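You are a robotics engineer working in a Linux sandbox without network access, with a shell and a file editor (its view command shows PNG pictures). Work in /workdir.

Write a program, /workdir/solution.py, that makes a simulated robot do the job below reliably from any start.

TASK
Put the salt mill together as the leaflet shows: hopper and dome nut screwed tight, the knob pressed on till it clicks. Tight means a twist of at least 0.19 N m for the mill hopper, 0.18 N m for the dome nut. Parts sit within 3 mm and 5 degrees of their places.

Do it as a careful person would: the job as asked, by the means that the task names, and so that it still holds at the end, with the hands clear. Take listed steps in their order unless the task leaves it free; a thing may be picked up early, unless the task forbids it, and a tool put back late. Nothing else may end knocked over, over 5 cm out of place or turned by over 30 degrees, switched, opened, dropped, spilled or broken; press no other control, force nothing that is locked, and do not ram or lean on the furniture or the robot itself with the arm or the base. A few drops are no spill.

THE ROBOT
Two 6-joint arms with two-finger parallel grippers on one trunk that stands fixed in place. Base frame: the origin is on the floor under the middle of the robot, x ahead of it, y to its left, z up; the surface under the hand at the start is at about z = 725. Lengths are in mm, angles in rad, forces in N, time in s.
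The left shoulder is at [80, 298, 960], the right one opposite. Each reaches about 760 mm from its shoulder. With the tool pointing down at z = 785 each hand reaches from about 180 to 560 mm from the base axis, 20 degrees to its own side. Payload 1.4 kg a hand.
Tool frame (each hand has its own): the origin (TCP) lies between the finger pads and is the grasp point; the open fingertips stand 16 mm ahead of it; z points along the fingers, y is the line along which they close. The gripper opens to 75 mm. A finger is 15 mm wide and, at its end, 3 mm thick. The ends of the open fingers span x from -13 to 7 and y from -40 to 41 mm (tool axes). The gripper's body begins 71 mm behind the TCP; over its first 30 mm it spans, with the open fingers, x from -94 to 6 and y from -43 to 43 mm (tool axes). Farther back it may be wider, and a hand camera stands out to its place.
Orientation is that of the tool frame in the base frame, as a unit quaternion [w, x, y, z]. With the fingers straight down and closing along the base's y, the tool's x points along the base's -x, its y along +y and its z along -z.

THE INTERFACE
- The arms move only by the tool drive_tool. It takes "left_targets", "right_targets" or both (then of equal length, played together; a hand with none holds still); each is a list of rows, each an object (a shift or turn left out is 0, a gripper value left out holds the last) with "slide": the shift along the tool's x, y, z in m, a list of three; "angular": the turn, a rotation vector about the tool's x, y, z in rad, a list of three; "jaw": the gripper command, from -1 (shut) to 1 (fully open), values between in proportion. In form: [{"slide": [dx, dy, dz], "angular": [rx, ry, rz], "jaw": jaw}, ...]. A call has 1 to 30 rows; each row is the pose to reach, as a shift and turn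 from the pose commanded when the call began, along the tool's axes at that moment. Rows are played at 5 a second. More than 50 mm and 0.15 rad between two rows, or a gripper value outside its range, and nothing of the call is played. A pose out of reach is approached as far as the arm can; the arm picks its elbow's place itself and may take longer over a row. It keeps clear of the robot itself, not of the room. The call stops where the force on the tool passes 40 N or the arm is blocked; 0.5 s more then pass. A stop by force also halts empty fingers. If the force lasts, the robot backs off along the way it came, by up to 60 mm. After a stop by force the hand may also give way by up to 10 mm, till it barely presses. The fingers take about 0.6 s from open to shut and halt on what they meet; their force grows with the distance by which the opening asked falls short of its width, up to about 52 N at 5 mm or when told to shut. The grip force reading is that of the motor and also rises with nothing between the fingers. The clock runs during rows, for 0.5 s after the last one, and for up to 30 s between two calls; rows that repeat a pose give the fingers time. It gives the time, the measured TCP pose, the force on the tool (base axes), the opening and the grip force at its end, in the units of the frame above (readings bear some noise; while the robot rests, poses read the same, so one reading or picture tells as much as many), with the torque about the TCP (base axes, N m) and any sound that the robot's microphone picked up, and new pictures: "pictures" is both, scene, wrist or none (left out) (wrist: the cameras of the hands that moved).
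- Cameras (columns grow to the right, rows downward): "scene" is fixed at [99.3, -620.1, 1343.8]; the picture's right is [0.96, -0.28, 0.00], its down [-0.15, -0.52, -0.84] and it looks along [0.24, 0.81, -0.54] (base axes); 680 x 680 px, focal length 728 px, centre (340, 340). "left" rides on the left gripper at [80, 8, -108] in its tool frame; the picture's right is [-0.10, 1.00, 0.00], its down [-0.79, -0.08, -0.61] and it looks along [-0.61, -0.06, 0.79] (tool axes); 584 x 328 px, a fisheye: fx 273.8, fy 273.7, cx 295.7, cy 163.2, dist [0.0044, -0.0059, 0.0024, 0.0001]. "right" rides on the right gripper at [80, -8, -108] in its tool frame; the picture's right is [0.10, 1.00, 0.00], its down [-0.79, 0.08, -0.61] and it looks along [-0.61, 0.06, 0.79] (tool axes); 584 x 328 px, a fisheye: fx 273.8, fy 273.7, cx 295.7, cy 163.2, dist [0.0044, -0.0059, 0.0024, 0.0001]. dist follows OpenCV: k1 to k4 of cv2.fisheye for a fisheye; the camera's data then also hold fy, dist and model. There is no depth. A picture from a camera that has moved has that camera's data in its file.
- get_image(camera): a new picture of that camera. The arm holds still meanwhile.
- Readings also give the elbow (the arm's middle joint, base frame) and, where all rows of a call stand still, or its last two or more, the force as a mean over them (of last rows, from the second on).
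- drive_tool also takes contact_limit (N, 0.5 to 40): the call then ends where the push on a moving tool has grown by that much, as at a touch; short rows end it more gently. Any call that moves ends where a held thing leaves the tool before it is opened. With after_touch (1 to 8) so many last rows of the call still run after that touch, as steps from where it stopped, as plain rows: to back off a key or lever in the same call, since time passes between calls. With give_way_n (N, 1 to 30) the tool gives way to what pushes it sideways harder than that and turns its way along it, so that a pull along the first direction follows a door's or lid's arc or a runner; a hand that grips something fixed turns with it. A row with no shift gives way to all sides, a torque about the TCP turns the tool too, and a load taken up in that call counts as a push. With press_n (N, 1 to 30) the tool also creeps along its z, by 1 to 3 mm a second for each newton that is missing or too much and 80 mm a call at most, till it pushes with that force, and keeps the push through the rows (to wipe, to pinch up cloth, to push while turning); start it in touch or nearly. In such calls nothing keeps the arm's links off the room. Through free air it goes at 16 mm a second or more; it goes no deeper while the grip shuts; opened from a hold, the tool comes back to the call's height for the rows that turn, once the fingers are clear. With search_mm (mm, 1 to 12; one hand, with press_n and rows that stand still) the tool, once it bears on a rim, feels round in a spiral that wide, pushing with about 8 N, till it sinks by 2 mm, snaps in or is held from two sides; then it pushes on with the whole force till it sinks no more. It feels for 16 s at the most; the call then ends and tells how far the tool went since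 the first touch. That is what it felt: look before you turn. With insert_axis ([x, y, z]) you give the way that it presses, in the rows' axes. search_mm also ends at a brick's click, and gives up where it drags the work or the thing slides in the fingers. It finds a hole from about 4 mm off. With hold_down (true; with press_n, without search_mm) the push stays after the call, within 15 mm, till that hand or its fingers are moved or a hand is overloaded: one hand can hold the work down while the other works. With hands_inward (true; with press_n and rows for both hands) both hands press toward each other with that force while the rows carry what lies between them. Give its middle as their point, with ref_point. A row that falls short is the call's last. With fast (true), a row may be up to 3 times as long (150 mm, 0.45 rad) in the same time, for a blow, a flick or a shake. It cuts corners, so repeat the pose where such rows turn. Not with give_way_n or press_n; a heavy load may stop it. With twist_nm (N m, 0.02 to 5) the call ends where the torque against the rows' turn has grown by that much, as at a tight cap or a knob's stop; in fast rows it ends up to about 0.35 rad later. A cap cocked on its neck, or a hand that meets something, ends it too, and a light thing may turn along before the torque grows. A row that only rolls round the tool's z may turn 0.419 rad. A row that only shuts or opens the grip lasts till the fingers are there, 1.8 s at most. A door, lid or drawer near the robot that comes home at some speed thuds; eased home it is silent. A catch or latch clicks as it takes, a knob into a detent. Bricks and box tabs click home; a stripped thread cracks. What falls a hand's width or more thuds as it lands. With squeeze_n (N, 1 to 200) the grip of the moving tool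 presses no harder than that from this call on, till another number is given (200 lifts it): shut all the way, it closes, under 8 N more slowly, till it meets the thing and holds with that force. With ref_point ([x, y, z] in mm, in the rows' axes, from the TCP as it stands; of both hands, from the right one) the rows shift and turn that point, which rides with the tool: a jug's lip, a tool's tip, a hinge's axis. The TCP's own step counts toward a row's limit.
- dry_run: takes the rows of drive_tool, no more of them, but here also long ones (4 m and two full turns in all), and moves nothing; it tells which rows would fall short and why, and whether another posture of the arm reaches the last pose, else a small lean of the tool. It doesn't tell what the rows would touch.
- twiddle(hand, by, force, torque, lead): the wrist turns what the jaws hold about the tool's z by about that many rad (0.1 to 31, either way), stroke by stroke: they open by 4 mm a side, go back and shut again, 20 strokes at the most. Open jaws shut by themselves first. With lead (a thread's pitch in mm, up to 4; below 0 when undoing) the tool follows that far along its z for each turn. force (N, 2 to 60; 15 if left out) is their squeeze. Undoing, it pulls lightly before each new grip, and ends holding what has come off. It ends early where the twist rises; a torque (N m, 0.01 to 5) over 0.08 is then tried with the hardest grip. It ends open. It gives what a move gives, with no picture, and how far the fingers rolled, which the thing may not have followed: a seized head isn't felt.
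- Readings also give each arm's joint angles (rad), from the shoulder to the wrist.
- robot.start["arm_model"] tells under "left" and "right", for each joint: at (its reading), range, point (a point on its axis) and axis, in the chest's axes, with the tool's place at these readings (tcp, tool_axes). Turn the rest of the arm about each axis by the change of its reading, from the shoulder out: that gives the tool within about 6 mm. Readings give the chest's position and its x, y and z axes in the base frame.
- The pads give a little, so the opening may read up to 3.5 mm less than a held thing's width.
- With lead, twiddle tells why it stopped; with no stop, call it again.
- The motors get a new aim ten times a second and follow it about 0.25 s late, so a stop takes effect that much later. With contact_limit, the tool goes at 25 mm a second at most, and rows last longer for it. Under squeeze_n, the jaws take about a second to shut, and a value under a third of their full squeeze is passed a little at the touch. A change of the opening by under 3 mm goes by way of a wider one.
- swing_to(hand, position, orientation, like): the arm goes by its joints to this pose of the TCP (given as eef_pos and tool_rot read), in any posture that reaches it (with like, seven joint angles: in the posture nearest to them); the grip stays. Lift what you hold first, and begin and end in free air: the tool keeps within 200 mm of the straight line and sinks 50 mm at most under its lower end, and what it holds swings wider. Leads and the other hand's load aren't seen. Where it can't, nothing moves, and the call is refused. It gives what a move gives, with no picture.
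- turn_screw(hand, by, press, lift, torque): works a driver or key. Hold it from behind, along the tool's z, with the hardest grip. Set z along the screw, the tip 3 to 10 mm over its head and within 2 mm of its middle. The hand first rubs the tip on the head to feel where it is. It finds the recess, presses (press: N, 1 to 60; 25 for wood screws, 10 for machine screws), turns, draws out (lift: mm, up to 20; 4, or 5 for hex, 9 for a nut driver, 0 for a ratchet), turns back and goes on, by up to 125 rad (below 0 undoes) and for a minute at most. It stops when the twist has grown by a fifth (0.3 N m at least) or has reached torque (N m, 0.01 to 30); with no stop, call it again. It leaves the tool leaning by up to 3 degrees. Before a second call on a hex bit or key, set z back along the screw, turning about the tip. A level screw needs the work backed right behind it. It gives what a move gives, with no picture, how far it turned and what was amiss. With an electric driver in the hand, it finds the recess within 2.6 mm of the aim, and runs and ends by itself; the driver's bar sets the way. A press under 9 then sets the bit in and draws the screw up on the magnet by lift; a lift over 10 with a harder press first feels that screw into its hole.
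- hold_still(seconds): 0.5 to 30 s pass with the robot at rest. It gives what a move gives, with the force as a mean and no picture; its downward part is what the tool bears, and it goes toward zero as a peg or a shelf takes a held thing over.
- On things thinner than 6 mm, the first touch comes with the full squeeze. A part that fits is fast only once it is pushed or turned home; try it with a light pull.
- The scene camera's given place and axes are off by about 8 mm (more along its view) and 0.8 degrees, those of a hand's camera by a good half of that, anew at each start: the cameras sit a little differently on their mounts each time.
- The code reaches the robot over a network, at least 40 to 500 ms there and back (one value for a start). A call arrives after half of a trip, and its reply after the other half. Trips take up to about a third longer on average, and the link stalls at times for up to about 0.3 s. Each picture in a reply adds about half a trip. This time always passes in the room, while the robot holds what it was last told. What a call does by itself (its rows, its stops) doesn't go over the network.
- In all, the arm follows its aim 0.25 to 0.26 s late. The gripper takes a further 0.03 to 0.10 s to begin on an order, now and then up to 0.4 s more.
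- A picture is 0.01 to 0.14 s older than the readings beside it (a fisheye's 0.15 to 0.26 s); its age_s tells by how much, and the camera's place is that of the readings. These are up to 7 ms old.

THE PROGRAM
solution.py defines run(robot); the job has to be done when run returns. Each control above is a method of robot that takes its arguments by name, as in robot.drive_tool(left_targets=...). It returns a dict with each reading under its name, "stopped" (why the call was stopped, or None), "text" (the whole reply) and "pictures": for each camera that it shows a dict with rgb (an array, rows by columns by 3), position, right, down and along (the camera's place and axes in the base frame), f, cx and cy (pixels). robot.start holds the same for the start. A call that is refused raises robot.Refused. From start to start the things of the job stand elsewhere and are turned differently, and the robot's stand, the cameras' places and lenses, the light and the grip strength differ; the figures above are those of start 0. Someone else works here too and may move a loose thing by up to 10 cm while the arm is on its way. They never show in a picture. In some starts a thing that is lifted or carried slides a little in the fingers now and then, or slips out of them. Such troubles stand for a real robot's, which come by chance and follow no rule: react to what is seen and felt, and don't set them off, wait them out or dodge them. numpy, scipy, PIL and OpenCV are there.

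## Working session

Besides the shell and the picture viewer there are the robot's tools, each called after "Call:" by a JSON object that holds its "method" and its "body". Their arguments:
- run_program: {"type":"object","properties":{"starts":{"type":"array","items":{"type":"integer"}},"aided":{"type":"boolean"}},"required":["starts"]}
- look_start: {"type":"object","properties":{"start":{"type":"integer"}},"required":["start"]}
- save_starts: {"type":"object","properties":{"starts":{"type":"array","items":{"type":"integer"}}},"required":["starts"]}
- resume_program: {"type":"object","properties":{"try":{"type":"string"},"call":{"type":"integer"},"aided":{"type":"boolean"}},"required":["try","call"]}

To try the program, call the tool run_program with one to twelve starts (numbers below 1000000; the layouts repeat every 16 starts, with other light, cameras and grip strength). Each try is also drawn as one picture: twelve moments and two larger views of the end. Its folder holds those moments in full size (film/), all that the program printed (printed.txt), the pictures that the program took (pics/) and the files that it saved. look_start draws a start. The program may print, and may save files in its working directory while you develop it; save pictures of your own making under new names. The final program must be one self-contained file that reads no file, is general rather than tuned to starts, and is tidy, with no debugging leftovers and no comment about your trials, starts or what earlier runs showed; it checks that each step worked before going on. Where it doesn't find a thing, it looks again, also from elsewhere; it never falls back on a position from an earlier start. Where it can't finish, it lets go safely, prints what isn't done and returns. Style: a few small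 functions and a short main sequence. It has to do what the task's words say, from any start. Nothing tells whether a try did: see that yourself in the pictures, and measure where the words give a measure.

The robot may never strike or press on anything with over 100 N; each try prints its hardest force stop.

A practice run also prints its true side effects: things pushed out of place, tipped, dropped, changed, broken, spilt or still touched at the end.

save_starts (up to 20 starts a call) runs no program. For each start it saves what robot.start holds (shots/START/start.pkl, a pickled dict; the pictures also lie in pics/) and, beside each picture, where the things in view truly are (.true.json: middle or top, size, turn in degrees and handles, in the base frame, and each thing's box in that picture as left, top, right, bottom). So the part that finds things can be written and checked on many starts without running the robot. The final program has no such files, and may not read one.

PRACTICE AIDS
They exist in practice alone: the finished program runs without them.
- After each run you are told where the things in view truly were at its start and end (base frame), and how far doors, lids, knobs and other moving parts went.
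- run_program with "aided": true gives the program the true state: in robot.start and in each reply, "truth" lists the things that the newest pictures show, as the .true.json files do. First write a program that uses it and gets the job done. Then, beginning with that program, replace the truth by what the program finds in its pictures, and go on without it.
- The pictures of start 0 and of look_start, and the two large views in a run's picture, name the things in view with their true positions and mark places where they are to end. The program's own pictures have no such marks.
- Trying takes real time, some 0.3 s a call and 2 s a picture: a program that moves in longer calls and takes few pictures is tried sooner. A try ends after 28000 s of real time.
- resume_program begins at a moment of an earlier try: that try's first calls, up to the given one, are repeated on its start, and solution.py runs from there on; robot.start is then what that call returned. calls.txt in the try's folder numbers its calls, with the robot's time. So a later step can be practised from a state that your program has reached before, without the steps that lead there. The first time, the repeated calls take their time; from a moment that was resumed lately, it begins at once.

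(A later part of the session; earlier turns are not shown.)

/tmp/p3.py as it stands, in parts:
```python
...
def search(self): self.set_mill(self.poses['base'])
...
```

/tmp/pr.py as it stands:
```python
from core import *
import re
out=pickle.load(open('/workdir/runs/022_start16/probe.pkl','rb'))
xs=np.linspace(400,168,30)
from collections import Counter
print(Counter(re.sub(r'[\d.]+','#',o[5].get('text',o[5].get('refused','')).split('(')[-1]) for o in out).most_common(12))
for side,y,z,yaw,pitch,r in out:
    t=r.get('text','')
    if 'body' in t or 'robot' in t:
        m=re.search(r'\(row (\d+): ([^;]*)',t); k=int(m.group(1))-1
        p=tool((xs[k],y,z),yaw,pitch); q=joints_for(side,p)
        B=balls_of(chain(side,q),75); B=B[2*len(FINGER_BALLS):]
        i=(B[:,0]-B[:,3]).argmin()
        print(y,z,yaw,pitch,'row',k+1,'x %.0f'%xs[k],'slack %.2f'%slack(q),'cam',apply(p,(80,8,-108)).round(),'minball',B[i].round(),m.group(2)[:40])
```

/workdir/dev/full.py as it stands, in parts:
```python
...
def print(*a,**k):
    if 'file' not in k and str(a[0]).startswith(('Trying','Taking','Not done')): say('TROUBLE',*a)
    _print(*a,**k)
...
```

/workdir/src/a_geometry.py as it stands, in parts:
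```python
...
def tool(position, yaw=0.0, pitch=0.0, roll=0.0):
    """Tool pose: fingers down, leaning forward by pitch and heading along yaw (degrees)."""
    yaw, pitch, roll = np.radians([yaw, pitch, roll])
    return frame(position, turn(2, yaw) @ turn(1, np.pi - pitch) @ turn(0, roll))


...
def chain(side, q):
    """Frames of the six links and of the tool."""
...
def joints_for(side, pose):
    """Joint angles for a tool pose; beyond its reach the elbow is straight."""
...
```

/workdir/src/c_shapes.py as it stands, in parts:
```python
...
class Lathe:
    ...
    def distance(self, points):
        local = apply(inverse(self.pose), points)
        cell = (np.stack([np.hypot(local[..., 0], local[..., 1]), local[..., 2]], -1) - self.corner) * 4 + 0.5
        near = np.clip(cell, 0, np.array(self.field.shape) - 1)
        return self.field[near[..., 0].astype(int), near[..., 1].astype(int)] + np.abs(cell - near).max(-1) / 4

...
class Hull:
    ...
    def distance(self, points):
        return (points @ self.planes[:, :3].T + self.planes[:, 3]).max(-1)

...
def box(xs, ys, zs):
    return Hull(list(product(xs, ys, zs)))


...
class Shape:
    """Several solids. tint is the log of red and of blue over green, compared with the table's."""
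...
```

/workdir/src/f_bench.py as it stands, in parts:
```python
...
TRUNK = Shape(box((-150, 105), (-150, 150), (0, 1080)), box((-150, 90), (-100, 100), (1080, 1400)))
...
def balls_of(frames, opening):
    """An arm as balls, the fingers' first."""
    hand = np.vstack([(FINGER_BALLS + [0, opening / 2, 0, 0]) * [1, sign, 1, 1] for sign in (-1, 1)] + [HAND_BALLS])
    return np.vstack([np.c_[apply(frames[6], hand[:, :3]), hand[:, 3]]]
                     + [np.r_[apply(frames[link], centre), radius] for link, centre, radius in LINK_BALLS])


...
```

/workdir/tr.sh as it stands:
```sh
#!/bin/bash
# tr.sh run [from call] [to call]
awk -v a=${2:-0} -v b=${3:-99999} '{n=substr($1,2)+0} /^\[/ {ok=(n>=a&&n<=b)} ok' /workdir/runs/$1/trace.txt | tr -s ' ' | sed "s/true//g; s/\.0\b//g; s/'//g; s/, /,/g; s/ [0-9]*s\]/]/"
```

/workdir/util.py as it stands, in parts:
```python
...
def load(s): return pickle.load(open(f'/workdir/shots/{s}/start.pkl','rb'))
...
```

```bash
cd /workdir && cat > py <<'EOF'
#!/bin/bash
cd /workdir; PYTHONPATH=$PYTHONPATH:/workdir exec python3 "$@"
EOF
chmod +x py; ./py /tmp/pr.py | head -130
```

```text
[("row #: the arm would meet the robot's body; short by # mm and # rad; no clear posture reaches the last pose from here)", 277), ('every row is in reach', 45), ('# is at the shoulder); short by # mm and # rad; no clear posture reaches the last pose from here)', 30), ("row #: the arm would meet the robot's body; short by # mm and # rad; no clear posture reaches the last pose from here; it does with the tool turned by [#, #, #] rad about the base axes)", 20), ("row #: the arm can't take that pose from this posture; short by # mm and # rad; no clear posture reaches the last pose from here)", 14), ('# is at the shoulder); short by # mm and # rad; another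 posture of the arm reaches the last pose)', 9), ("row #: the arm would meet the robot's body; short by # mm and # rad; no clear posture reaches the last pose from here; it does with the tool turned by [-#, #, -#] rad about the base axes)", 6), ('# is at the shoulder); short by # mm and # rad; no clear posture reaches the last pose from here; it does with the tool turned by [-#, #, -#] rad about the base axes)', 5), ("row #: the arm would meet the robot's body; short by # mm and # rad; no clear posture reaches the last pose from here; it does with the tool turned by [#, #, -#] rad about the base axes)", 5), ("row #: the arm can't take that pose from this posture; short by # mm and # rad; no clear posture reaches the last pose from here; it does with the tool turned by [#, #, #] rad about the base axes)", 3), ("row #: the arm can't take that pose from this posture; short by # mm and # rad; another posture of the arm reaches the last pose)", 2), ('# is at the shoulder); short by # mm and # rad; no clear posture reaches the last pose from here; it does with the tool turned by [-#, #, #] rad about the base axes)', 2)]
-150 735 -90 20 row 23 x 224 slack 0.69 cam [232. -38. 809.] minball [ 142.   83. 1118.   55.] the arm would meet the robot's body
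-150 735 -90 40 row 23 x 224 slack 0.74 cam [232. -19. 766.] minball [ 143.  110. 1146.   55.] the arm would meet the robot's body
-150 735 -45 20 row 19 x 256 slack 0.73 cam [182. -65. 809.] minball [ 152.   81. 1109.   55.] the arm would meet the robot's body
-150 735 -45 40 row 20 x 248 slack 0.66 cam [161. -52. 766.] minball [ 129.   99. 1141.   55.] the arm would meet the robot's body
-150 735 0 20 row 14 x 296 slack 0.65 cam [ 184. -142.  809.] minball [ 173.   69. 1077.   55.] the arm would meet the robot's body
-150 735 0 40 row 15 x 288 slack 0.66 cam [ 157. -142.  766.] minball [ 140.   69. 1099.   55.] the arm would meet the robot's body
-150 770 -90 20 row 23 x 224 slack 0.69 cam [232. -38. 844.] minball [ 138.   95. 1133.   55.] the arm would meet the robot's body
-150 770 -90 40 row 23 x 224 slack 0.74 cam [232. -19. 801.] minball [ 135.  127. 1163.   55.] the arm would meet the robot's body
-150 770 -45 20 row 19 x 256 slack 0.73 cam [182. -65. 844.] minball [ 148.   91. 1124.   55.] the arm would meet the robot's body
-150 770 -45 40 row 18 x 264 slack 0.69 cam [177. -52. 801.] minball [ 130.  116. 1156.   55.] the arm would meet the robot's body
-150 770 0 40 row 12 x 312 slack 0.71 cam [ 181. -142.  801.] minball [ 148.   80. 1110.   55.] the arm would meet the robot's body
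-150 810 -90 40 row 23 x 224 slack 0.74 cam [232. -19. 841.] minball [ 127.  147. 1179.   55.] the arm would meet the robot's body
-150 810 -45 20 row 24 x 216 slack 0.65 cam [142. -65. 884.] minball [ 125.  104. 1147.   55.] the arm would meet the robot's body
-150 810 -45 40 row 18 x 264 slack 0.69 cam [177. -52. 841.] minball [ 123.  135. 1172.   55.] the arm would meet the robot's body
-150 810 0 40 row 12 x 312 slack 0.71 cam [ 181. -142.  841.] minball [ 143.   90. 1125.   55.] the arm would meet the robot's body
-150 850 -90 40 row 26 x 200 slack 0.68 cam [208. -19. 881.] minball [ 109.  168. 1195.   55.] the arm would meet the robot's body
-150 850 -45 40 row 26 x 200 slack 0.55 cam [113. -52. 881.] minball [  92.  157. 1192.   55.] the arm would meet the robot's body
-150 850 0 40 row 30 x 168 slack 0.41 cam [  37. -142.  881.] minball [  22. -159.  884.   19.] the arm would meet the robot's body
-75 735 -90 5 row 23 x 224 slack 0.71 cam [232.  14. 836.] minball [ 145.   91. 1126.   55.] the arm would meet the robot's body
-75 735 -90 20 row 23 x 224 slack 0.76 cam [232.  37. 809.] minball [ 141.  122. 1157.   55.] the arm would meet the robot's body
-75 735 -90 40 row 23 x 224 slack 0.66 cam [232.  56. 766.] minball [ 145.  143. 1171.   55.] the arm would meet the robot's body
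-75 735 -45 5 row 21 x 240 slack 0.80 cam [183.  -6. 836.] minball [ 164.   95. 1121.   55.] the arm would meet the robot's body
-75 735 -45 20 row 19 x 256 slack 0.80 cam [182.  10. 809.] minball [ 152.  120. 1151.   55.] the arm would meet the robot's body
-75 735 -45 40 row 20 x 248 slack 0.69 cam [161.  23. 766.] minball [ 130.  133. 1169.   55.] the arm would meet the robot's body
-75 735 0 5 row 17 x 272 slack 0.77 cam [183. -67. 836.] minball [ 186.  105. 1117.   55.] the arm would meet the robot's body
-75 735 0 20 row 14 x 296 slack 0.86 cam [184. -67. 809.] minball [ 172.  110. 1132.   55.] the arm would meet the robot's body
-75 735 0 40 row 15 x 288 slack 0.72 cam [157. -67. 766.] minball [ 140.  106. 1144.   55.] the arm would meet the robot's body
-75 735 45 5 row 20 x 248 slack 0.16 cam [ 179. -132.  836.] minball [ 170.  114. 1137.   55.] the arm would meet the robot's body
-75 735 45 20 row 18 x 264 slack 0.07 cam [ 179. -149.  809.] minball [ 163.   94. 1120.   55.] the arm would meet the robot's body
-75 770 -90 5 row 23 x 224 slack 0.71 cam [232.  14. 871.] minball [ 140.  103. 1141.   55.] the arm would meet the robot's body
-75 770 -90 20 row 23 x 224 slack 0.76 cam [232.  37. 844.] minball [ 134.  139. 1172.   55.] the arm would meet the robot's body
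-75 770 -90 40 row 23 x 224 slack 0.67 cam [232.  56. 801.] minball [ 132.  167. 1189.   55.] the arm would meet the robot's body
-75 770 -45 5 row 25 x 208 slack 0.73 cam [151.  -6. 871.] minball [ 142.  108. 1145.   55.] the arm would meet the robot's body
-75 770 -45 20 row 19 x 256 slack 0.80 cam [182.  10. 844.] minball [ 144.  135. 1166.   55.] the arm would meet the robot's body
-75 770 -45 40 row 17 x 272 slack 0.74 cam [185.  23. 801.] minball [ 131.  156. 1183.   55.] the arm would meet the robot's body
-75 770 0 5 row 30 x 168 slack 0.68 cam [ 79. -67. 871.] minball [ 68. -84. 882.  19.] the arm would meet the robot's body
-75 770 0 20 row 14 x 296 slack 0.86 cam [184. -67. 844.] minball [ 165.  122. 1146.   55.] the arm would meet the robot's body
-75 770 0 40 row 12 x 312 slack 0.77 cam [181. -67. 801.] minball [ 144.  123. 1156.   55.] the arm would meet the robot's body
-75 770 45 5 row 25 x 208 slack 0.07 cam [ 139. -132.  871.] minball [ 142.  128. 1162.   55.] the arm would meet the robot's body
-75 770 45 20 row 17 x 272 slack 0.09 cam [ 187. -149.  844.] minball [ 162.  105. 1132.   55.] the arm would meet the robot's body
-75 810 -90 5 row 24 x 216 slack 0.64 cam [224.  14. 911.] minball [ 131.  116. 1156.   55.] the arm would meet the robot's body
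-75 810 -90 20 row 24 x 216 slack 0.74 cam [224.  37. 884.] minball [ 122.  157. 1187.   55.] the arm would meet the robot's body
-75 810 -90 40 row 23 x 224 slack 0.70 cam [232.  56. 841.] minball [ 118.  193. 1204.   55.] the arm would meet the robot's body
-75 810 -45 20 row 24 x 216 slack 0.71 cam [142.  10. 884.] minball [ 118.  156. 1187.   55.] the arm would meet the robot's body
-75 810 -45 40 row 17 x 272 slack 0.76 cam [185.  23. 841.] minball [ 119.  181. 1199.   55.] the arm would meet the robot's body
-75 810 0 5 row 30 x 168 slack 0.67 cam [ 79. -67. 911.] minball [ 68. -84. 922.  19.] the arm would meet the robot's body
-75 810 0 20 row 28 x 184 slack 0.61 cam [ 72. -67. 884.] minball [ 58. -84. 892.  19.] the arm would meet the robot's body
-75 810 0 40 row 12 x 312 slack 0.77 cam [181. -67. 841.] minball [ 137.  139. 1171.   55.] the arm would meet the robot's body
-75 810 45 5 row 25 x 208 slack 0.07 cam [ 139. -132.  911.] minball [ 135.  143. 1175.   55.] the arm would meet the robot's body
-75 810 45 20 row 24 x 216 slack -0.04 cam [ 131. -149.  884.] minball [ 128.  119. 1159.   55.] the arm would meet the robot's body
-75 850 -90 20 row 26 x 200 slack 0.70 cam [208.  37. 924.] minball [ 108.  176. 1198.   55.] the arm would meet the robot's body
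-75 850 -90 40 row 26 x 200 slack 0.70 cam [208.  56. 881.] minball [  96.  222. 1216.   55.] the arm would meet the robot's body
-75 850 -45 20 row 26 x 200 slack 0.67 cam [126.  10. 924.] minball [ 105.  173. 1198.   55.] the arm would meet the robot's body
-75 850 -45 40 row 26 x 200 slack 0.60 cam [113.  23. 881.] minball [  83.  215. 1215.   55.] the arm would meet the robot's body
-75 850 0 20 row 30 x 168 slack 0.57 cam [ 56. -67. 924.] minball [ 42. -84. 932.  19.] the arm would meet the robot's body
-75 850 0 40 row 30 x 168 slack 0.42 cam [ 37. -67. 881.] minball [ 22. -84. 884.  19.] the arm would meet the robot's body
-75 850 45 5 row 27 x 192 slack 0.03 cam [ 123. -132.  951.] minball [ 121.  159. 1187.   55.] the arm would meet the robot's body
0 735 -90 5 row 23 x 224 slack 0.79 cam [232.  89. 836.] minball [ 145.  130. 1162.   55.] the arm would meet the robot's body
0 735 -90 20 row 23 x 224 slack 0.69 cam [232. 112. 809.] minball [ 140.  161. 1183.   55.] the arm would meet the robot's body
0 735 -90 40 row 23 x 224 slack 0.39 cam [232. 131. 766.] minball [ 149.  177. 1189.   55.] the arm would meet the robot's body
0 735 -45 5 row 21 x 240 slack 0.89 cam [183.  69. 836.] minball [ 163.  135. 1158.   55.] the arm would meet the robot's body
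0 735 -45 20 row 19 x 256 slack 0.75 cam [182.  85. 809.] minball [ 151.  158. 1179.   55.] the arm would meet the robot's body
0 735 -45 40 row 20 x 248 slack 0.39 cam [161.  98. 766.] minball [ 135.  164. 1187.   55.] the arm would meet the robot's body
0 735 0 5 row 17 x 272 slack 0.96 cam [183.   8. 836.] minball [ 185.  145. 1154.   55.] the arm would meet the robot's body
0 735 0 20 row 14 x 296 slack 0.94 cam [184.   8. 809.] minball [ 170.  150. 1165.   55.] the arm would meet the robot's body
0 735 0 40 row 15 x 288 slack 0.72 cam [157.   8. 766.] minball [ 141.  143. 1173.   55.] the arm would meet the robot's body
0 735 45 5 row 20 x 248 slack 0.27 cam [179. -57. 836.] minball [ 169.  154. 1168.   55.] the arm would meet the robot's body
0 735 45 20 row 17 x 272 slack 0.18 cam [187. -74. 809.] minball [ 166.  135. 1157.   55.] the arm would meet the robot's body
0 735 45 40 row 19 x 256 slack -0.09 cam [158. -87. 766.] minball [ 143.   97. 1134.   55.] the arm would meet the robot's body
0 770 -90 5 row 23 x 224 slack 0.79 cam [232.  89. 871.] minball [ 136.  148. 1177.   55.] the arm would meet the robot's body
0 770 -90 20 row 23 x 224 slack 0.71 cam [232. 112. 844.] minball [ 128.  183. 1197.   55.] the arm would meet the robot's body
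0 770 -90 40 row 23 x 224 slack 0.40 cam [232. 131. 801.] minball [ 127.  207. 1207.   55.] the arm would meet the robot's body
0 770 -45 5 row 25 x 208 slack 0.81 cam [151.  69. 871.] minball [ 138.  153. 1180.   55.] the arm would meet the robot's body
0 770 -45 20 row 19 x 256 slack 0.77 cam [182.  85. 844.] minball [ 138.  179. 1193.   55.] the arm would meet the robot's body
0 770 -45 40 row 17 x 272 slack 0.44 cam [185.  98. 801.] minball [ 127.  195. 1202.   55.] the arm would meet the robot's body
0 770 0 5 row 30 x 168 slack 0.76 cam [ 79.   8. 871.] minball [ 68.  -9. 882.  19.] the arm would meet the robot's body
0 770 0 20 row 14 x 296 slack 0.96 cam [184.   8. 844.] minball [ 159.  166. 1180.   55.] the arm would meet the robot's body
0 770 0 40 row 12 x 312 slack 0.77 cam [181.   8. 801.] minball [ 140.  165. 1186.   55.] the arm would meet the robot's body
0 770 45 5 row 25 x 208 slack 0.17 cam [139. -57. 871.] minball [ 137.  173. 1191.   55.] the arm would meet the robot's body
0 770 45 20 row 17 x 272 slack 0.18 cam [187. -74. 844.] minball [ 157.  150. 1171.   55.] the arm would meet the robot's body
0 770 45 40 row 16 x 280 slack -0.02 cam [182. -87. 801.] minball [ 149.  113. 1147.   55.] the arm would meet the robot's body
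0 810 -90 5 row 24 x 216 slack 0.77 cam [224.  89. 911.] minball [ 123.  167. 1191.   55.] the arm would meet the robot's body
0 810 -90 20 row 24 x 216 slack 0.74 cam [224. 112. 884.] minball [ 111.  208. 1210.   55.] the arm would meet the robot's body
0 810 -90 40 row 23 x 224 slack 0.43 cam [232. 131. 841.] minball [ 103.  240. 1218.   55.] the arm would meet the robot's body
0 810 -45 5 row 25 x 208 slack 0.81 cam [151.  69. 911.] minball [ 128.  171. 1192.   55.] the arm would meet the robot's body
0 810 -45 20 row 24 x 216 slack 0.73 cam [142.  85. 884.] minball [ 106.  207. 1210.   55.] the arm would meet the robot's body
0 810 -45 40 row 17 x 272 slack 0.47 cam [185.  98. 841.] minball [ 107.  228. 1216.   55.] the arm would meet the robot's body
0 810 0 5 row 30 x 168 slack 0.76 cam [ 79.   8. 911.] minball [ 68.  -9. 922.  19.] the arm would meet the robot's body
0 810 0 20 row 28 x 184 slack 0.68 cam [ 72.   8. 884.] minball [ 58.  -9. 892.  19.] the arm would meet the robot's body
0 810 0 40 row 12 x 312 slack 0.80 cam [181.   8. 841.] minball [ 127.  188. 1200.   55.] the arm would meet the robot's body
0 810 45 5 row 25 x 208 slack 0.17 cam [139. -57. 911.] minball [ 124.  194. 1203.   55.] the arm would meet the robot's body
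0 810 45 20 row 24 x 216 slack 0.04 cam [131. -74. 884.] minball [ 120.  171. 1194.   55.] the arm would meet the robot's body
0 810 45 40 row 16 x 280 slack -0.02 cam [182. -87. 841.] minball [ 142.  128. 1162.   55.] the arm would meet the robot's body
0 850 -90 5 row 26 x 200 slack 0.67 cam [208.  89. 951.] minball [ 109.  185. 1202.   55.] the arm would meet the robot's body
0 850 -90 20 row 26 x 200 slack 0.78 cam [208. 112. 924.] minball [  93.  232. 1218.   55.] the arm would meet the robot's body
0 850 -90 40 row 26 x 200 slack 0.44 cam [208. 131. 881.] minball [  74.  277. 1224.   55.] the arm would meet the robot's body
0 850 -45 5 row 27 x 192 slack 0.67 cam [135.  69. 951.] minball [ 113.  190. 1203.   55.] the arm would meet the robot's body
0 850 -45 20 row 26 x 200 slack 0.75 cam [126.  85. 924.] minball [  90.  232. 1218.   55.] the arm would meet the robot's body
0 850 -45 40 row 26 x 200 slack 0.42 cam [113.  98. 881.] minball [  68.  278. 1224.   55.] the arm would meet the robot's body
0 850 0 5 row 30 x 168 slack 0.66 cam [ 79.   8. 951.] minball [ 103.  206. 1210.   55.] the arm would meet the robot's body
0 850 0 20 row 30 x 168 slack 0.63 cam [ 56.   8. 924.] minball [ 42.  -9. 932.  19.] the arm would meet the robot's body
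0 850 0 40 row 29 x 176 slack 0.47 cam [ 45.   8. 881.] minball [ 30.  -9. 884.  19.] the arm would meet the robot's body
0 850 45 5 row 27 x 192 slack 0.12 cam [123. -57. 951.] minball [ 107.  214. 1212.   55.] the arm would meet the robot's body
0 850 45 20 row 26 x 200 slack -0.01 cam [115. -74. 924.] minball [ 106.  189. 1204.   55.] the arm would meet the robot's body
75 735 -90 5 row 23 x 224 slack 0.65 cam [232. 164. 836.] minball [ 144.  170. 1187.   55.] the arm would meet the robot's body
75 735 -90 20 row 23 x 224 slack 0.42 cam [232. 187. 809.] minball [ 139.  199. 1201.   55.] the arm would meet the robot's body
75 735 -90 40 row 23 x 224 slack 0.18 cam [232. 206. 766.] minball [ 155.  212. 1200.   55.] the arm would meet the robot's body
75 735 -45 5 row 22 x 232 slack 0.69 cam [175. 144. 836.] minball [ 159.  174. 1184.   55.] the arm would meet the robot's body
75 735 -45 20 row 19 x 256 slack 0.48 cam [182. 160. 809.] minball [ 149.  197. 1197.   55.] the arm would meet the robot's body
75 735 -45 40 row 20 x 248 slack 0.12 cam [161. 173. 766.] minball [ 144.  193. 1197.   55.] the arm would meet the robot's body
75 735 0 5 row 17 x 272 slack 0.79 cam [183.  83. 836.] minball [ 184.  184. 1177.   55.] the arm would meet the robot's body
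75 735 0 20 row 14 x 296 slack 0.65 cam [184.  83. 809.] minball [ 169.  189. 1187.   55.] the arm would meet the robot's body
75 735 0 40 row 15 x 288 slack 0.40 cam [157.  83. 766.] minball [ 143.  179. 1191.   55.] the arm would meet the robot's body
75 735 45 5 row 20 x 248 slack 0.42 cam [179.  18. 836.] minball [ 169.  194. 1188.   55.] the arm would meet the robot's body
75 735 45 20 row 17 x 272 slack 0.32 cam [187.   1. 809.] minball [ 165.  177. 1183.   55.] the arm would meet the robot's body
75 735 45 40 row 19 x 256 slack 0.02 cam [158. -12. 766.] minball [ 145.  137. 1167.   55.] the arm would meet the robot's body
75 770 -90 5 row 23 x 224 slack 0.67 cam [232. 164. 871.] minball [ 130.  192. 1201.   55.] the arm would meet the robot's body
75 770 -90 20 row 23 x 224 slack 0.45 cam [232. 187. 844.] minball [ 118.  226. 1214.   55.] the arm would meet the robot's body
75 770 -90 40 row 23 x 224 slack 0.19 cam [232. 206. 801.] minball [ 117.  247. 1218.   55.] the arm would meet the robot's body
75 770 -45 5 row 25 x 208 slack 0.65 cam [151. 144. 871.] minball [ 131.  197. 1202.   55.] the arm would meet the robot's body
75 770 -45 20 row 19 x 256 slack 0.50 cam [182. 160. 844.] minball [ 128.  222. 1210.   55.] the arm would meet the robot's body
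75 770 -45 40 row 17 x 272 slack 0.19 cam [185. 173. 801.] minball [ 121.  234. 1215.   55.] the arm would meet the robot's body
75 770 0 5 row 30 x 168 slack 0.51 cam [ 79.  83. 871.] minball [ 68.  66. 882.  19.] the arm would meet the robot's body
75 770 0 20 row 14 x 296 slack 0.67 cam [184.  83. 844.] minball [ 150.  208. 1201.   55.] the arm would meet the robot's body
75 770 0 40 row 12 x 312 slack 0.46 cam [181.  83. 801.] minball [ 134.  207. 1205.   55.] the arm would meet the robot's body
75 770 45 5 row 25 x 208 slack 0.31 cam [139.  18. 871.] minball [ 128.  218. 1209.   55.] the arm would meet the robot's body
75 770 45 20 row 17 x 272 slack 0.32 cam [187.   1. 844.] minball [ 149.  196. 1197.   55.] the arm would meet the robot's body
75 770 45 40 row 16 x 280 slack 0.10 cam [182. -12. 801.] minball [ 145.  159. 1181.   55.] the arm would meet the robot's body
75 810 -90 5 row 24 x 216 slack 0.70 cam [224. 164. 911.] minball [ 111.  217. 1212.   55.] the arm would meet the robot's bodyTraceback (most recent call last):
  File "/tmp/pr.py", line 14, in <module>
    print(y,z,yaw,pitch,'row',k+1,'x %.0f'%xs[k],'slack %.2f'%slack(q),'cam',apply(p,(80,8,-108)).round(),'minball',B[i].round(),m.group(2)[:40])
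    ~~~~~^^^^^^^^^^^^^^^^^^^^^^^^^^^^^^^^^^^^^^^^^^^^^^^^^^^^^^^^^^^^^^^^^^^^^^^^^^^^^^^^^^^^^^^^^^^^^^^^^^^^^^^^^^^^^^^^^^^^^^^^^^^^^^^^^^^^^^^^
BrokenPipeError: [Errno 32] Broken pipe
```

```bash
cd /workdir && cat > /tmp/pr.py <<'EOF'
from core import *
import re
out=pickle.load(open('/workdir/runs/022_start16/probe.pkl','rb'))
xs=np.linspace(400,168,30)
D=[]
for side,y,z,yaw,pitch,r in out:
    t=r.get('text','')
    m=re.search(r'\(row (\d+): ([^;]*)',t)
    if m and 'body' not in m.group(2): continue
    k=int(m.group(1))-1 if m else 30
    B=np.array([balls_of(chain(side,joints_for(side,tool((x,y,z),yaw,pitch))),75) for x in xs])
    D.append((y,z,yaw,pitch,k,B))
def test(shape,show=False):
    late=[];early=[]
    for y,z,yaw,pitch,k,B in D:
        room=(shape.distance(B[...,:3],80)-B[...,3]).min(1)
        j=np.argmax(room<0) if (room<0).any() else 30
        if j>k: late.append((y,z,yaw,pitch,k,j,round(room[k],0)))
        elif k<20: early.append(k-j)
    if show: print(late[:30])
    return len(late),np.mean(early)*8,np.max(early)*8
for X,Z,Y in [(160,840,200),(170,845,200),(175,850,260),(175,850,330),(180,850,330),(185,850,330)]:
    print(X,Z,Y,test(Shape(box((-150,X),(-Y,Y),(0,Z)),*TRUNK.solids)))
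test(Shape(box((-150,175),(-330,330),(0,850)),*TRUNK.solids),True)
for y in (150,225,300):
    print(y,[(z,yaw,p,int(xs[k]) if k<30 else 0) for yy,z,yaw,p,k,B in D if yy==y and z in(735,850,900) and p==20])
EOF
./py /tmp/pr.py
```

```text
160 840 200 (126, np.float64(13.953488372093023), np.int64(56))
170 845 200 (83, np.float64(21.767441860465116), np.int64(56))
175 850 260 (58, np.float64(25.391304347826086), np.int64(56))
175 850 330 (35, np.float64(25.41176470588235), np.int64(56))
180 850 330 (34, np.float64(30.990291262135923), np.int64(56))
185 850 330 (32, np.float64(37.28155339805825), np.int64(64))
[(150, 900, -45, 20, 27, 30, np.float64(22.0)), (150, 900, -45, 40, 23, np.int64(29), np.float64(25.0)), (225, 770, 0, 5, 25, np.int64(27), np.float64(12.0)), (225, 810, 0, 20, 22, np.int64(26), np.float64(17.0)), (225, 850, 0, 5, 26, np.int64(28), np.float64(10.0)), (225, 850, 0, 20, 23, np.int64(28), np.float64(24.0)), (225, 850, 0, 40, 19, np.int64(28), np.float64(15.0)), (225, 900, -90, 20, 29, 30, np.float64(4.0)), (225, 900, -90, 40, 28, 30, np.float64(33.0)), (225, 900, -45, 5, 27, 30, np.float64(31.0)), (225, 900, -45, 20, 25, 30, np.float64(33.0)), (225, 900, -45, 40, 23, 30, np.float64(34.0)), (225, 900, 0, 20, 25, 30, np.float64(33.0)), (225, 900, 0, 40, 19, np.int64(28), np.float64(42.0)), (300, 735, -45, 5, 21, np.int64(23), np.float64(5.0)), (300, 735, -45, 20, 18, np.int64(22), np.float64(20.0)), (300, 735, -45, 40, 19, np.int64(20), np.float64(0.0)), (300, 770, -45, 20, 18, np.int64(22), np.float64(20.0)), (300, 770, -45, 40, 16, np.int64(20), np.float64(24.0)), (300, 770, 0, 5, 24, np.int64(27), np.float64(13.0)), (300, 810, -45, 40, 16, np.int64(20), np.float64(29.0)), (300, 810, 0, 5, 22, np.int64(27), np.float64(36.0)), (300, 810, 0, 20, 21, np.int64(26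), np.float64(23.0)), (300, 850, 0, 5, 21, np.int64(28), np.float64(46.0)), (300, 850, 0, 20, 18, np.int64(28), np.float64(52.0)), (300, 850, 0, 40, 18, np.int64(28), np.float64(15.0)), (300, 900, -90, 5, 27, 30, np.float64(33.0)), (300, 900, -90, 20, 27, 30, np.float64(33.0)), (300, 900, -45, 20, 28, 30, np.float64(33.0)), (300, 900, -45, 40, 26, np.int64(29), np.float64(9.0))]
150 [(735, -90, 20, 224), (735, -45, 20, 256), (735, 0, 20, 296), (735, 45, 20, 272), (850, -90, 20, 200), (850, -45, 20, 200), (850, 0, 20, 168), (850, 45, 20, 200), (900, -90, 20, 0), (900, -45, 20, 184), (900, 0, 20, 0), (900, 45, 20, 0)]
225 [(735, -90, 20, 224), (735, -45, 20, 256), (735, 0, 20, 296), (735, 45, 20, 272), (850, -90, 20, 200), (850, -45, 20, 208), (850, 0, 20, 216), (850, 45, 20, 200), (900, -90, 20, 168), (900, -45, 20, 200), (900, 0, 20, 200), (900, 45, 20, 168)]
300 [(735, -90, 20, 224), (735, -45, 20, 256), (735, 0, 20, 296), (735, 45, 20, 272), (850, -90, 20, 200), (850, -45, 20, 200), (850, 0, 20, 256), (850, 45, 20, 200), (900, -90, 20, 184), (900, -45, 20, 176), (900, 0, 20, 256), (900, 45, 20, 176)]
```

```bash
cd /workdir && cat >> /tmp/pr.py <<'EOF'
print()
for X,Z,SX,SY in [(165,845,150,215),(168,845,150,215),(172,848,150,215),(172,848,160,200)]:
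    print(X,Z,test(Shape(box((-150,X),(-400,400),(0,Z)),box((-50,SX),(SY,390),(0,1000)),*TRUNK.solids),True))
EOF
./py /tmp/pr.py | tail -8 | sed 's/np.int64//g; s/np.float64//g' | cut -c1-700
```

```text
[]
165 845 (0, (17.76991150442478), (64))
[]
168 845 (0, (23.221238938053098), (64))
[]
172 848 (0, (24.991150442477878), (64))
[]
172 848 (0, (25.557522123893804), (72))
```

```bash
cd /workdir && ./tr.sh 021_start27 51 | head -40 | cut -c1-220; grep -l -i "left the\|slip" runs/021_*/trace.txt; grep -h "STOPPED" runs/021_*/trace.txt | sed 's/\[[0-9]* [0-9]*s\]//; s/[0-9.]\+/#/g' | sort | uniq -c
```

```text
[51] CHECKPOINT find the parts call 51 real 353 cpu 51
[53] measure drawer 1 q0.55 d [1.2 0.9 0.9] r [ 0. -0. -0.6] at [366.2 87.6 725.9] -4 sup [68] ([352,90] y-93 t0 z725)
[61] grip drawer 1 q0.47 d [-0.1 0.7 0.7] r [-0.3 -0.2 0.2] at [365.4 88.5 726.5] -4 sup [38] ([352,91] y-93 t0 z725)
[63] STOPPED stopped in row 9 (right hand): the held thing left the tool; the commanded pose is now the measured one
[64] TROUBLE Trying to put the drawer in: stopped in row 9 (right hand): the held thing left the tool; the commanded pose is now the measured one
[93] measure base 1 q0.63 d [-0.3 -0.3 -0.1] r [ 0. 0. -0.1] at [450.3 -47.5 725. ] -0 sup [208,174,237,184,157,139] ([450,-45] y-90 t0 z725)
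[94] EXTRA right hand out of reach,approached as far as the arm can row 22 (row 22: the arm would meet the robots body; short by 10 mm and 0 rad)
[95] measure drawer 1 q0.61 d [0.3 0.3 1.3] r [ 0. -0. 0.2] at [327.3 8.6 726.3] 4 sup [59] ([314,9] y-86 t0 z725)
[96] EXTRA right hand out of reach,approached as far as the arm can row 2 (row 2: the arm would meet the robots body; short by 12 mm and 0 rad)
[97] EXTRA right hand out of reach,approached as far as the arm can row 12 (row 12: the arm would meet the robots body; short by 3 mm and 0 rad)
[99] EXTRA right hand out of reach,approached as far as the arm can row 1 (row 1: the arm would meet the robots body; short by 4 mm and 0 rad)
[106] TROUBLE Trying to put the drawer in: the fingers missed the drawer
[134] measure base 1 q0.63 d [-0. -0.1 0.1] r [ 0. 0. -0.] at [450.3 -47.6 725.1] -0 sup [177,198,234,192,162,157] ([450,-45] y-90 t0 z725)
[135] EXTRA right hand out of reach,approached as far as the arm can row 17 (row 17: the arm would meet the robots body; short by 9 mm and 0.035 rad)
[136] measure drawer 1 q0.58 d [-0.2 0.7 1.7] r [ 0. -0. -0.2] at [326.8 8.9 726.7] 3 sup [52] ([314,9] y-86 t0 z725)
[137] EXTRA right hand out of reach,approached as far as the arm can row 1 (row 1: the arm would meet the robots body; short by 10 mm and 0.035 rad)
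[138] EXTRA right hand out of reach,approached as far as the arm can row 9 (row 9: the arm would meet the robots body; short by 6 mm and 0 rad)
[139] EXTRA right hand out of reach,approached as far as the arm can row 1 (row 1: the arm would meet the robots body; short by 12 mm and 0.017 rad)
[147] TROUBLE Trying to put the drawer in: the fingers missed the drawer
[175] measure base 1 q0.62 d [-0.1 0.2 0.1] r [ 0. 0. -0.] at [450.2 -47.4 725.1] -0 sup [226,144,226,216,138,201] ([450,-45] y-90 t0 z725)
[176] EXTRA right hand out of reach,approached as far as the arm can row 16 (row 16: the arm would meet the robots body; short by 11 mm and 0.052 rad)
[177] measure drawer 1 q0.57 d [-0.2 0.9 1.6] r [ 0. -0. 0.1] at [326.8 9.2 726.6] 3 sup [58] ([314,9] y-86 t0 z725)
[178] EXTRA right hand out of reach,approached as far as the arm can row 1 (row 1: the arm would meet the robots body; short by 11 mm and 0.035 rad)
[179] EXTRA right hand out of reach,approached as far as the arm can row 11 (row 11: the arm would meet the robots body; short by 6 mm and 0 rad)
[180] EXTRA right hand out of reach,approached as far as the arm can row 1 (row 1: the arm would meet the robots body; short by 17 mm and 0.035 rad)
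[181] EXTRA right hand out of reach,approached as far as the arm can row 2 (row 2: the arm would meet the robots body; short by 3 mm and 0 rad)
[188] TROUBLE Trying to put the drawer in: the fingers missed the drawer
[188] TROUBLE Not done: put the drawer in
[189] EXTRA right hand out of reach,approached as far as the arm can row 16 (row 16: joint 4 at its end (1 is at the shoulder); short by 9 mm and 0.017 rad)
[189] END real 799 cpu 104
runs/021_start27/trace.txt
      1     STOPPED stopped (right hand): the force on the tool passed its limit at # N (the readings are from after the stop); the commanded pose is now the measured one
      7     STOPPED stopped in row # (left hand): the torque grew by the amount asked; the commanded pose is now the measured one
      1     STOPPED stopped in row # (right hand): the held thing left the tool; the commanded pose is now the measured one
```

```bash
cd /workdir && cat mock.py && cat /tmp/p2.py && cat ledges.py jl.py
```

```text
"runs solution.py's main from a checkpoint against an ideal arm with no vision, to catch coding errors"
import sys,json,pickle,os,numpy as np
src=open('/workdir/solution.py').read(); G={'__name__':'sol'}; exec(compile(src,'solution.py','exec'),G); globals().update({k:v for k,v in G.items() if k[0]!='_'})
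ck=sys.argv[1]; D=pickle.load(open(ck+'.pkl','rb')); key=json.load(open(ck+'.key'))
os.makedirs('/tmp/mock',exist_ok=True); os.chdir('/tmp/mock'); open('trace.txt','w')
class Fake:
    Refused=RuntimeError
    def __init__(s):
        s.q={k:a['q'].copy() for k,a in D['arms'].items()}; s.aim={k:a['aim'].copy() for k,a in D['arms'].items()}; s.op={k:a['opening'] for k,a in D['arms'].items()}; s.t=key[0]; s.start=s.reply()
    def reply(s):
        r=dict(time_s=s.t,text='',stopped=None)
        for k,q in s.q.items():
            P=chain(k,q)[6]; r.update({k+'_eef_pos':P[:3,3].tolist(),k+'_tool_rot':np.roll(Rotation.from_matrix(P[:3,:3]).as_quat(),1),k+'_joint angles':np.insert(q,2,0),k+'_grip_width':s.op[k],k+'_force':[0,0,0]})
        return r
    def drive_tool(s,**kw):
        for k in s.q:
            P=chain(k,s.aim[k])[6]
            for w in kw.get(k+'_targets',[]):
                s.aim[k]=joints_for(k,P@frame(np.array(w['slide'])*1000,rot(w['angular']))); s.q[k]=s.aim[k]-np.clip(s.aim[k]-s.q[k],-FRICTION,FRICTION); s.t+=0.2
                if 'jaw' in w: s.op[k]=(w['jaw']+1)*37.5 or WIDTH[0]
        s.t+=0.9; return s.reply()
    def swing_to(s,hand,**kw): s.aim[hand]=s.q[hand].copy(); s.t+=1; return s.reply()
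    def hold_still(s,seconds): return s.reply()
WIDTH=[0]
class V: support=0
def look(self,arm): v=V(); v.side=arm.side; v.hand=v.pose=arm.pose; return v
def measure(self,names,*a,**k):
    return True
def widen(f):
    def g(self,name,*a,**k): WIDTH[0]=GRIPS[name].width-1; return f(self,name,*a,**k)
    return g
Hands.pick=widen(Hands.pick); Assembly.strokes=widen(Assembly.strokes)
Bench.look=look; Bench.measure=measure; Bench.measure_grip=lambda *a,**k:True; G['fit']=lambda *a,**k:(np.eye(4),0.5)
if len(sys.argv)>2: exec(sys.argv[2])
G['run'](Fake())
_r=G['restore']
def rs(robot):
    b,k=_r(robot); b.built={'base':np.eye(4)}; return b,1
G['restore']=rs
CNT=[0]
def tw(self):
    CNT[0]+=1
    return 0.2 if CNT[0]%10<8 else 0.9
Arm.twist=tw
_rd=Arm.read
def rd(self,reply):
    _rd(self,reply)
    if self.held=='knob' and self.pose[2,3]<915: self.heard+='snap'
Arm.read=rd
_lm=Assembly.screw
def sc(self,name,*a):
    r=_lm(self,name,*a); return r
_st=Assembly.strokes
def st(self,name,helper):
    global measure
    WIDTH[0]=GRIPS[name].width-1
    return _st(self,name,helper)
Assembly.strokes=st
def search(self): self.set_mill(self.poses['base'])
Bench.search=search
import re,glob,sys,itertools
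for run in sorted(glob.glob('runs/'+sys.argv[1])):
    L=[re.search(r"over \['(.*?)'\] (\S+)",l) for l in open(run+'/trace.txt')]
    L=[m.groups() for m in L if m]
    if L: print(run[-2:],' '.join('%s%s:%d'%(k[0][:4],k[1][:3],len(list(g))) for k,g in itertools.groupby(L)))
from core import *
run,a,b=sys.argv[1],int(sys.argv[2]),int(sys.argv[3])
np.set_printoptions(precision=0,suppress=True,formatter={'float':lambda x:'%4.0f'%x})
for j in joint_log(run):
    if a<=j['n']<=b:
        P=chain(j['side'],j['q'])[6]; P0=chain(j['side'],j['q0'])[6]
        print(j['n'],j['side'][0],len(j['aims']),'lead',(j['aims'][-1]-j['q0'])*1e3,'moved',(j['q']-j['q0'])*1e3,'left',(j['aims'][-1]-j['q'])*1e3,'d',' '.join('%4.1f'%x for x in (P-P0)[:3,3]))
        last=j
print('q',' '.join('%.2f'%x for x in last['q']))
```

```bash
cd /workdir && cat > /tmp/e.py <<'EOF'
import numpy as np, json, glob
c=json.load(open('start0/pics/000_scene.json')); c=c.get('camera',c) if isinstance(c.get('camera'),dict) else c
def back(u,v,z=725):
    d=np.array(c['along'])+np.array(c['right'])*(u-340)/c['f']+np.array(c['down'])*(v-340)/c['f']; p=np.array(c['position'])
    return (p+d*(z-p[2])/d[2])[:2].round()
for p in [(331,641),(300,540),(260,400),(230,295),(213,237),(500,583),(640,533)]: print(p,back(*p)-[450,55])
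print('collar',back(340,524,729),'nut',back(331,438,735))
P=[]
for f in glob.glob('shots/*/pics/*scene.true.json'):
    T=json.load(open(f)); T=T['things'] if isinstance(T,dict) and 'things' in T else T
    T={t['name']:t for t in T}
    if 'salt mill base' not in T: continue
    b=np.array(T['salt mill base']['centre'][:2])
    for n,t in T.items():
        if any(k in n for k in('mill d','burr','spindle','lid','collar','crank','hopper','nut')): P.append(np.array(t['centre'][:2])-b)
P=np.array(P); print(len(P),P.min(0),P.max(0),np.percentile(P[:,0],[2,5,10]))
EOF
./py /tmp/e.py; ./tr.sh 021_start20 51 | grep -n -i "collar" | head -8 | cut -c1-200
```

```text
(331, 641) [-238. -263.]
(300, 540) [-237. -133.]
(260, 400) [-230.  126.]
(230, 295) [-222.  433.]
(213, 237) [-216.  678.]
(500, 583) [ -52. -247.]
(640, 533) [ 128. -230.]
collar [261. -72.] nut [290.  65.]
157 [-206. -257.] [ 63. 294.] [-200.4 -189.6 -179.2]
5:[67] measure collar 1 q0.72 d [ 1.2 0.1 -1.5] r [ 0. -0. 0.] at [357.6 155.3 723.5] 0 sup [9] ([366,157] y-31 t0 z725)
6:[73] grip collar 1 q0.76 d [1.9 0.5 1.3] r [0.5 0.1 0. ] at [359.5 157.1 723.5] 0 sup [2] ([367,159] y-31 t1 z725)
13:[80] measure collar 1 q0.00 d [-0.8 0.8 -0. ] r [-0. -0. 0.] at [235.1 325.3 725. ] 0 sup [41] ([242,326] y-8 t0 z0)
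```

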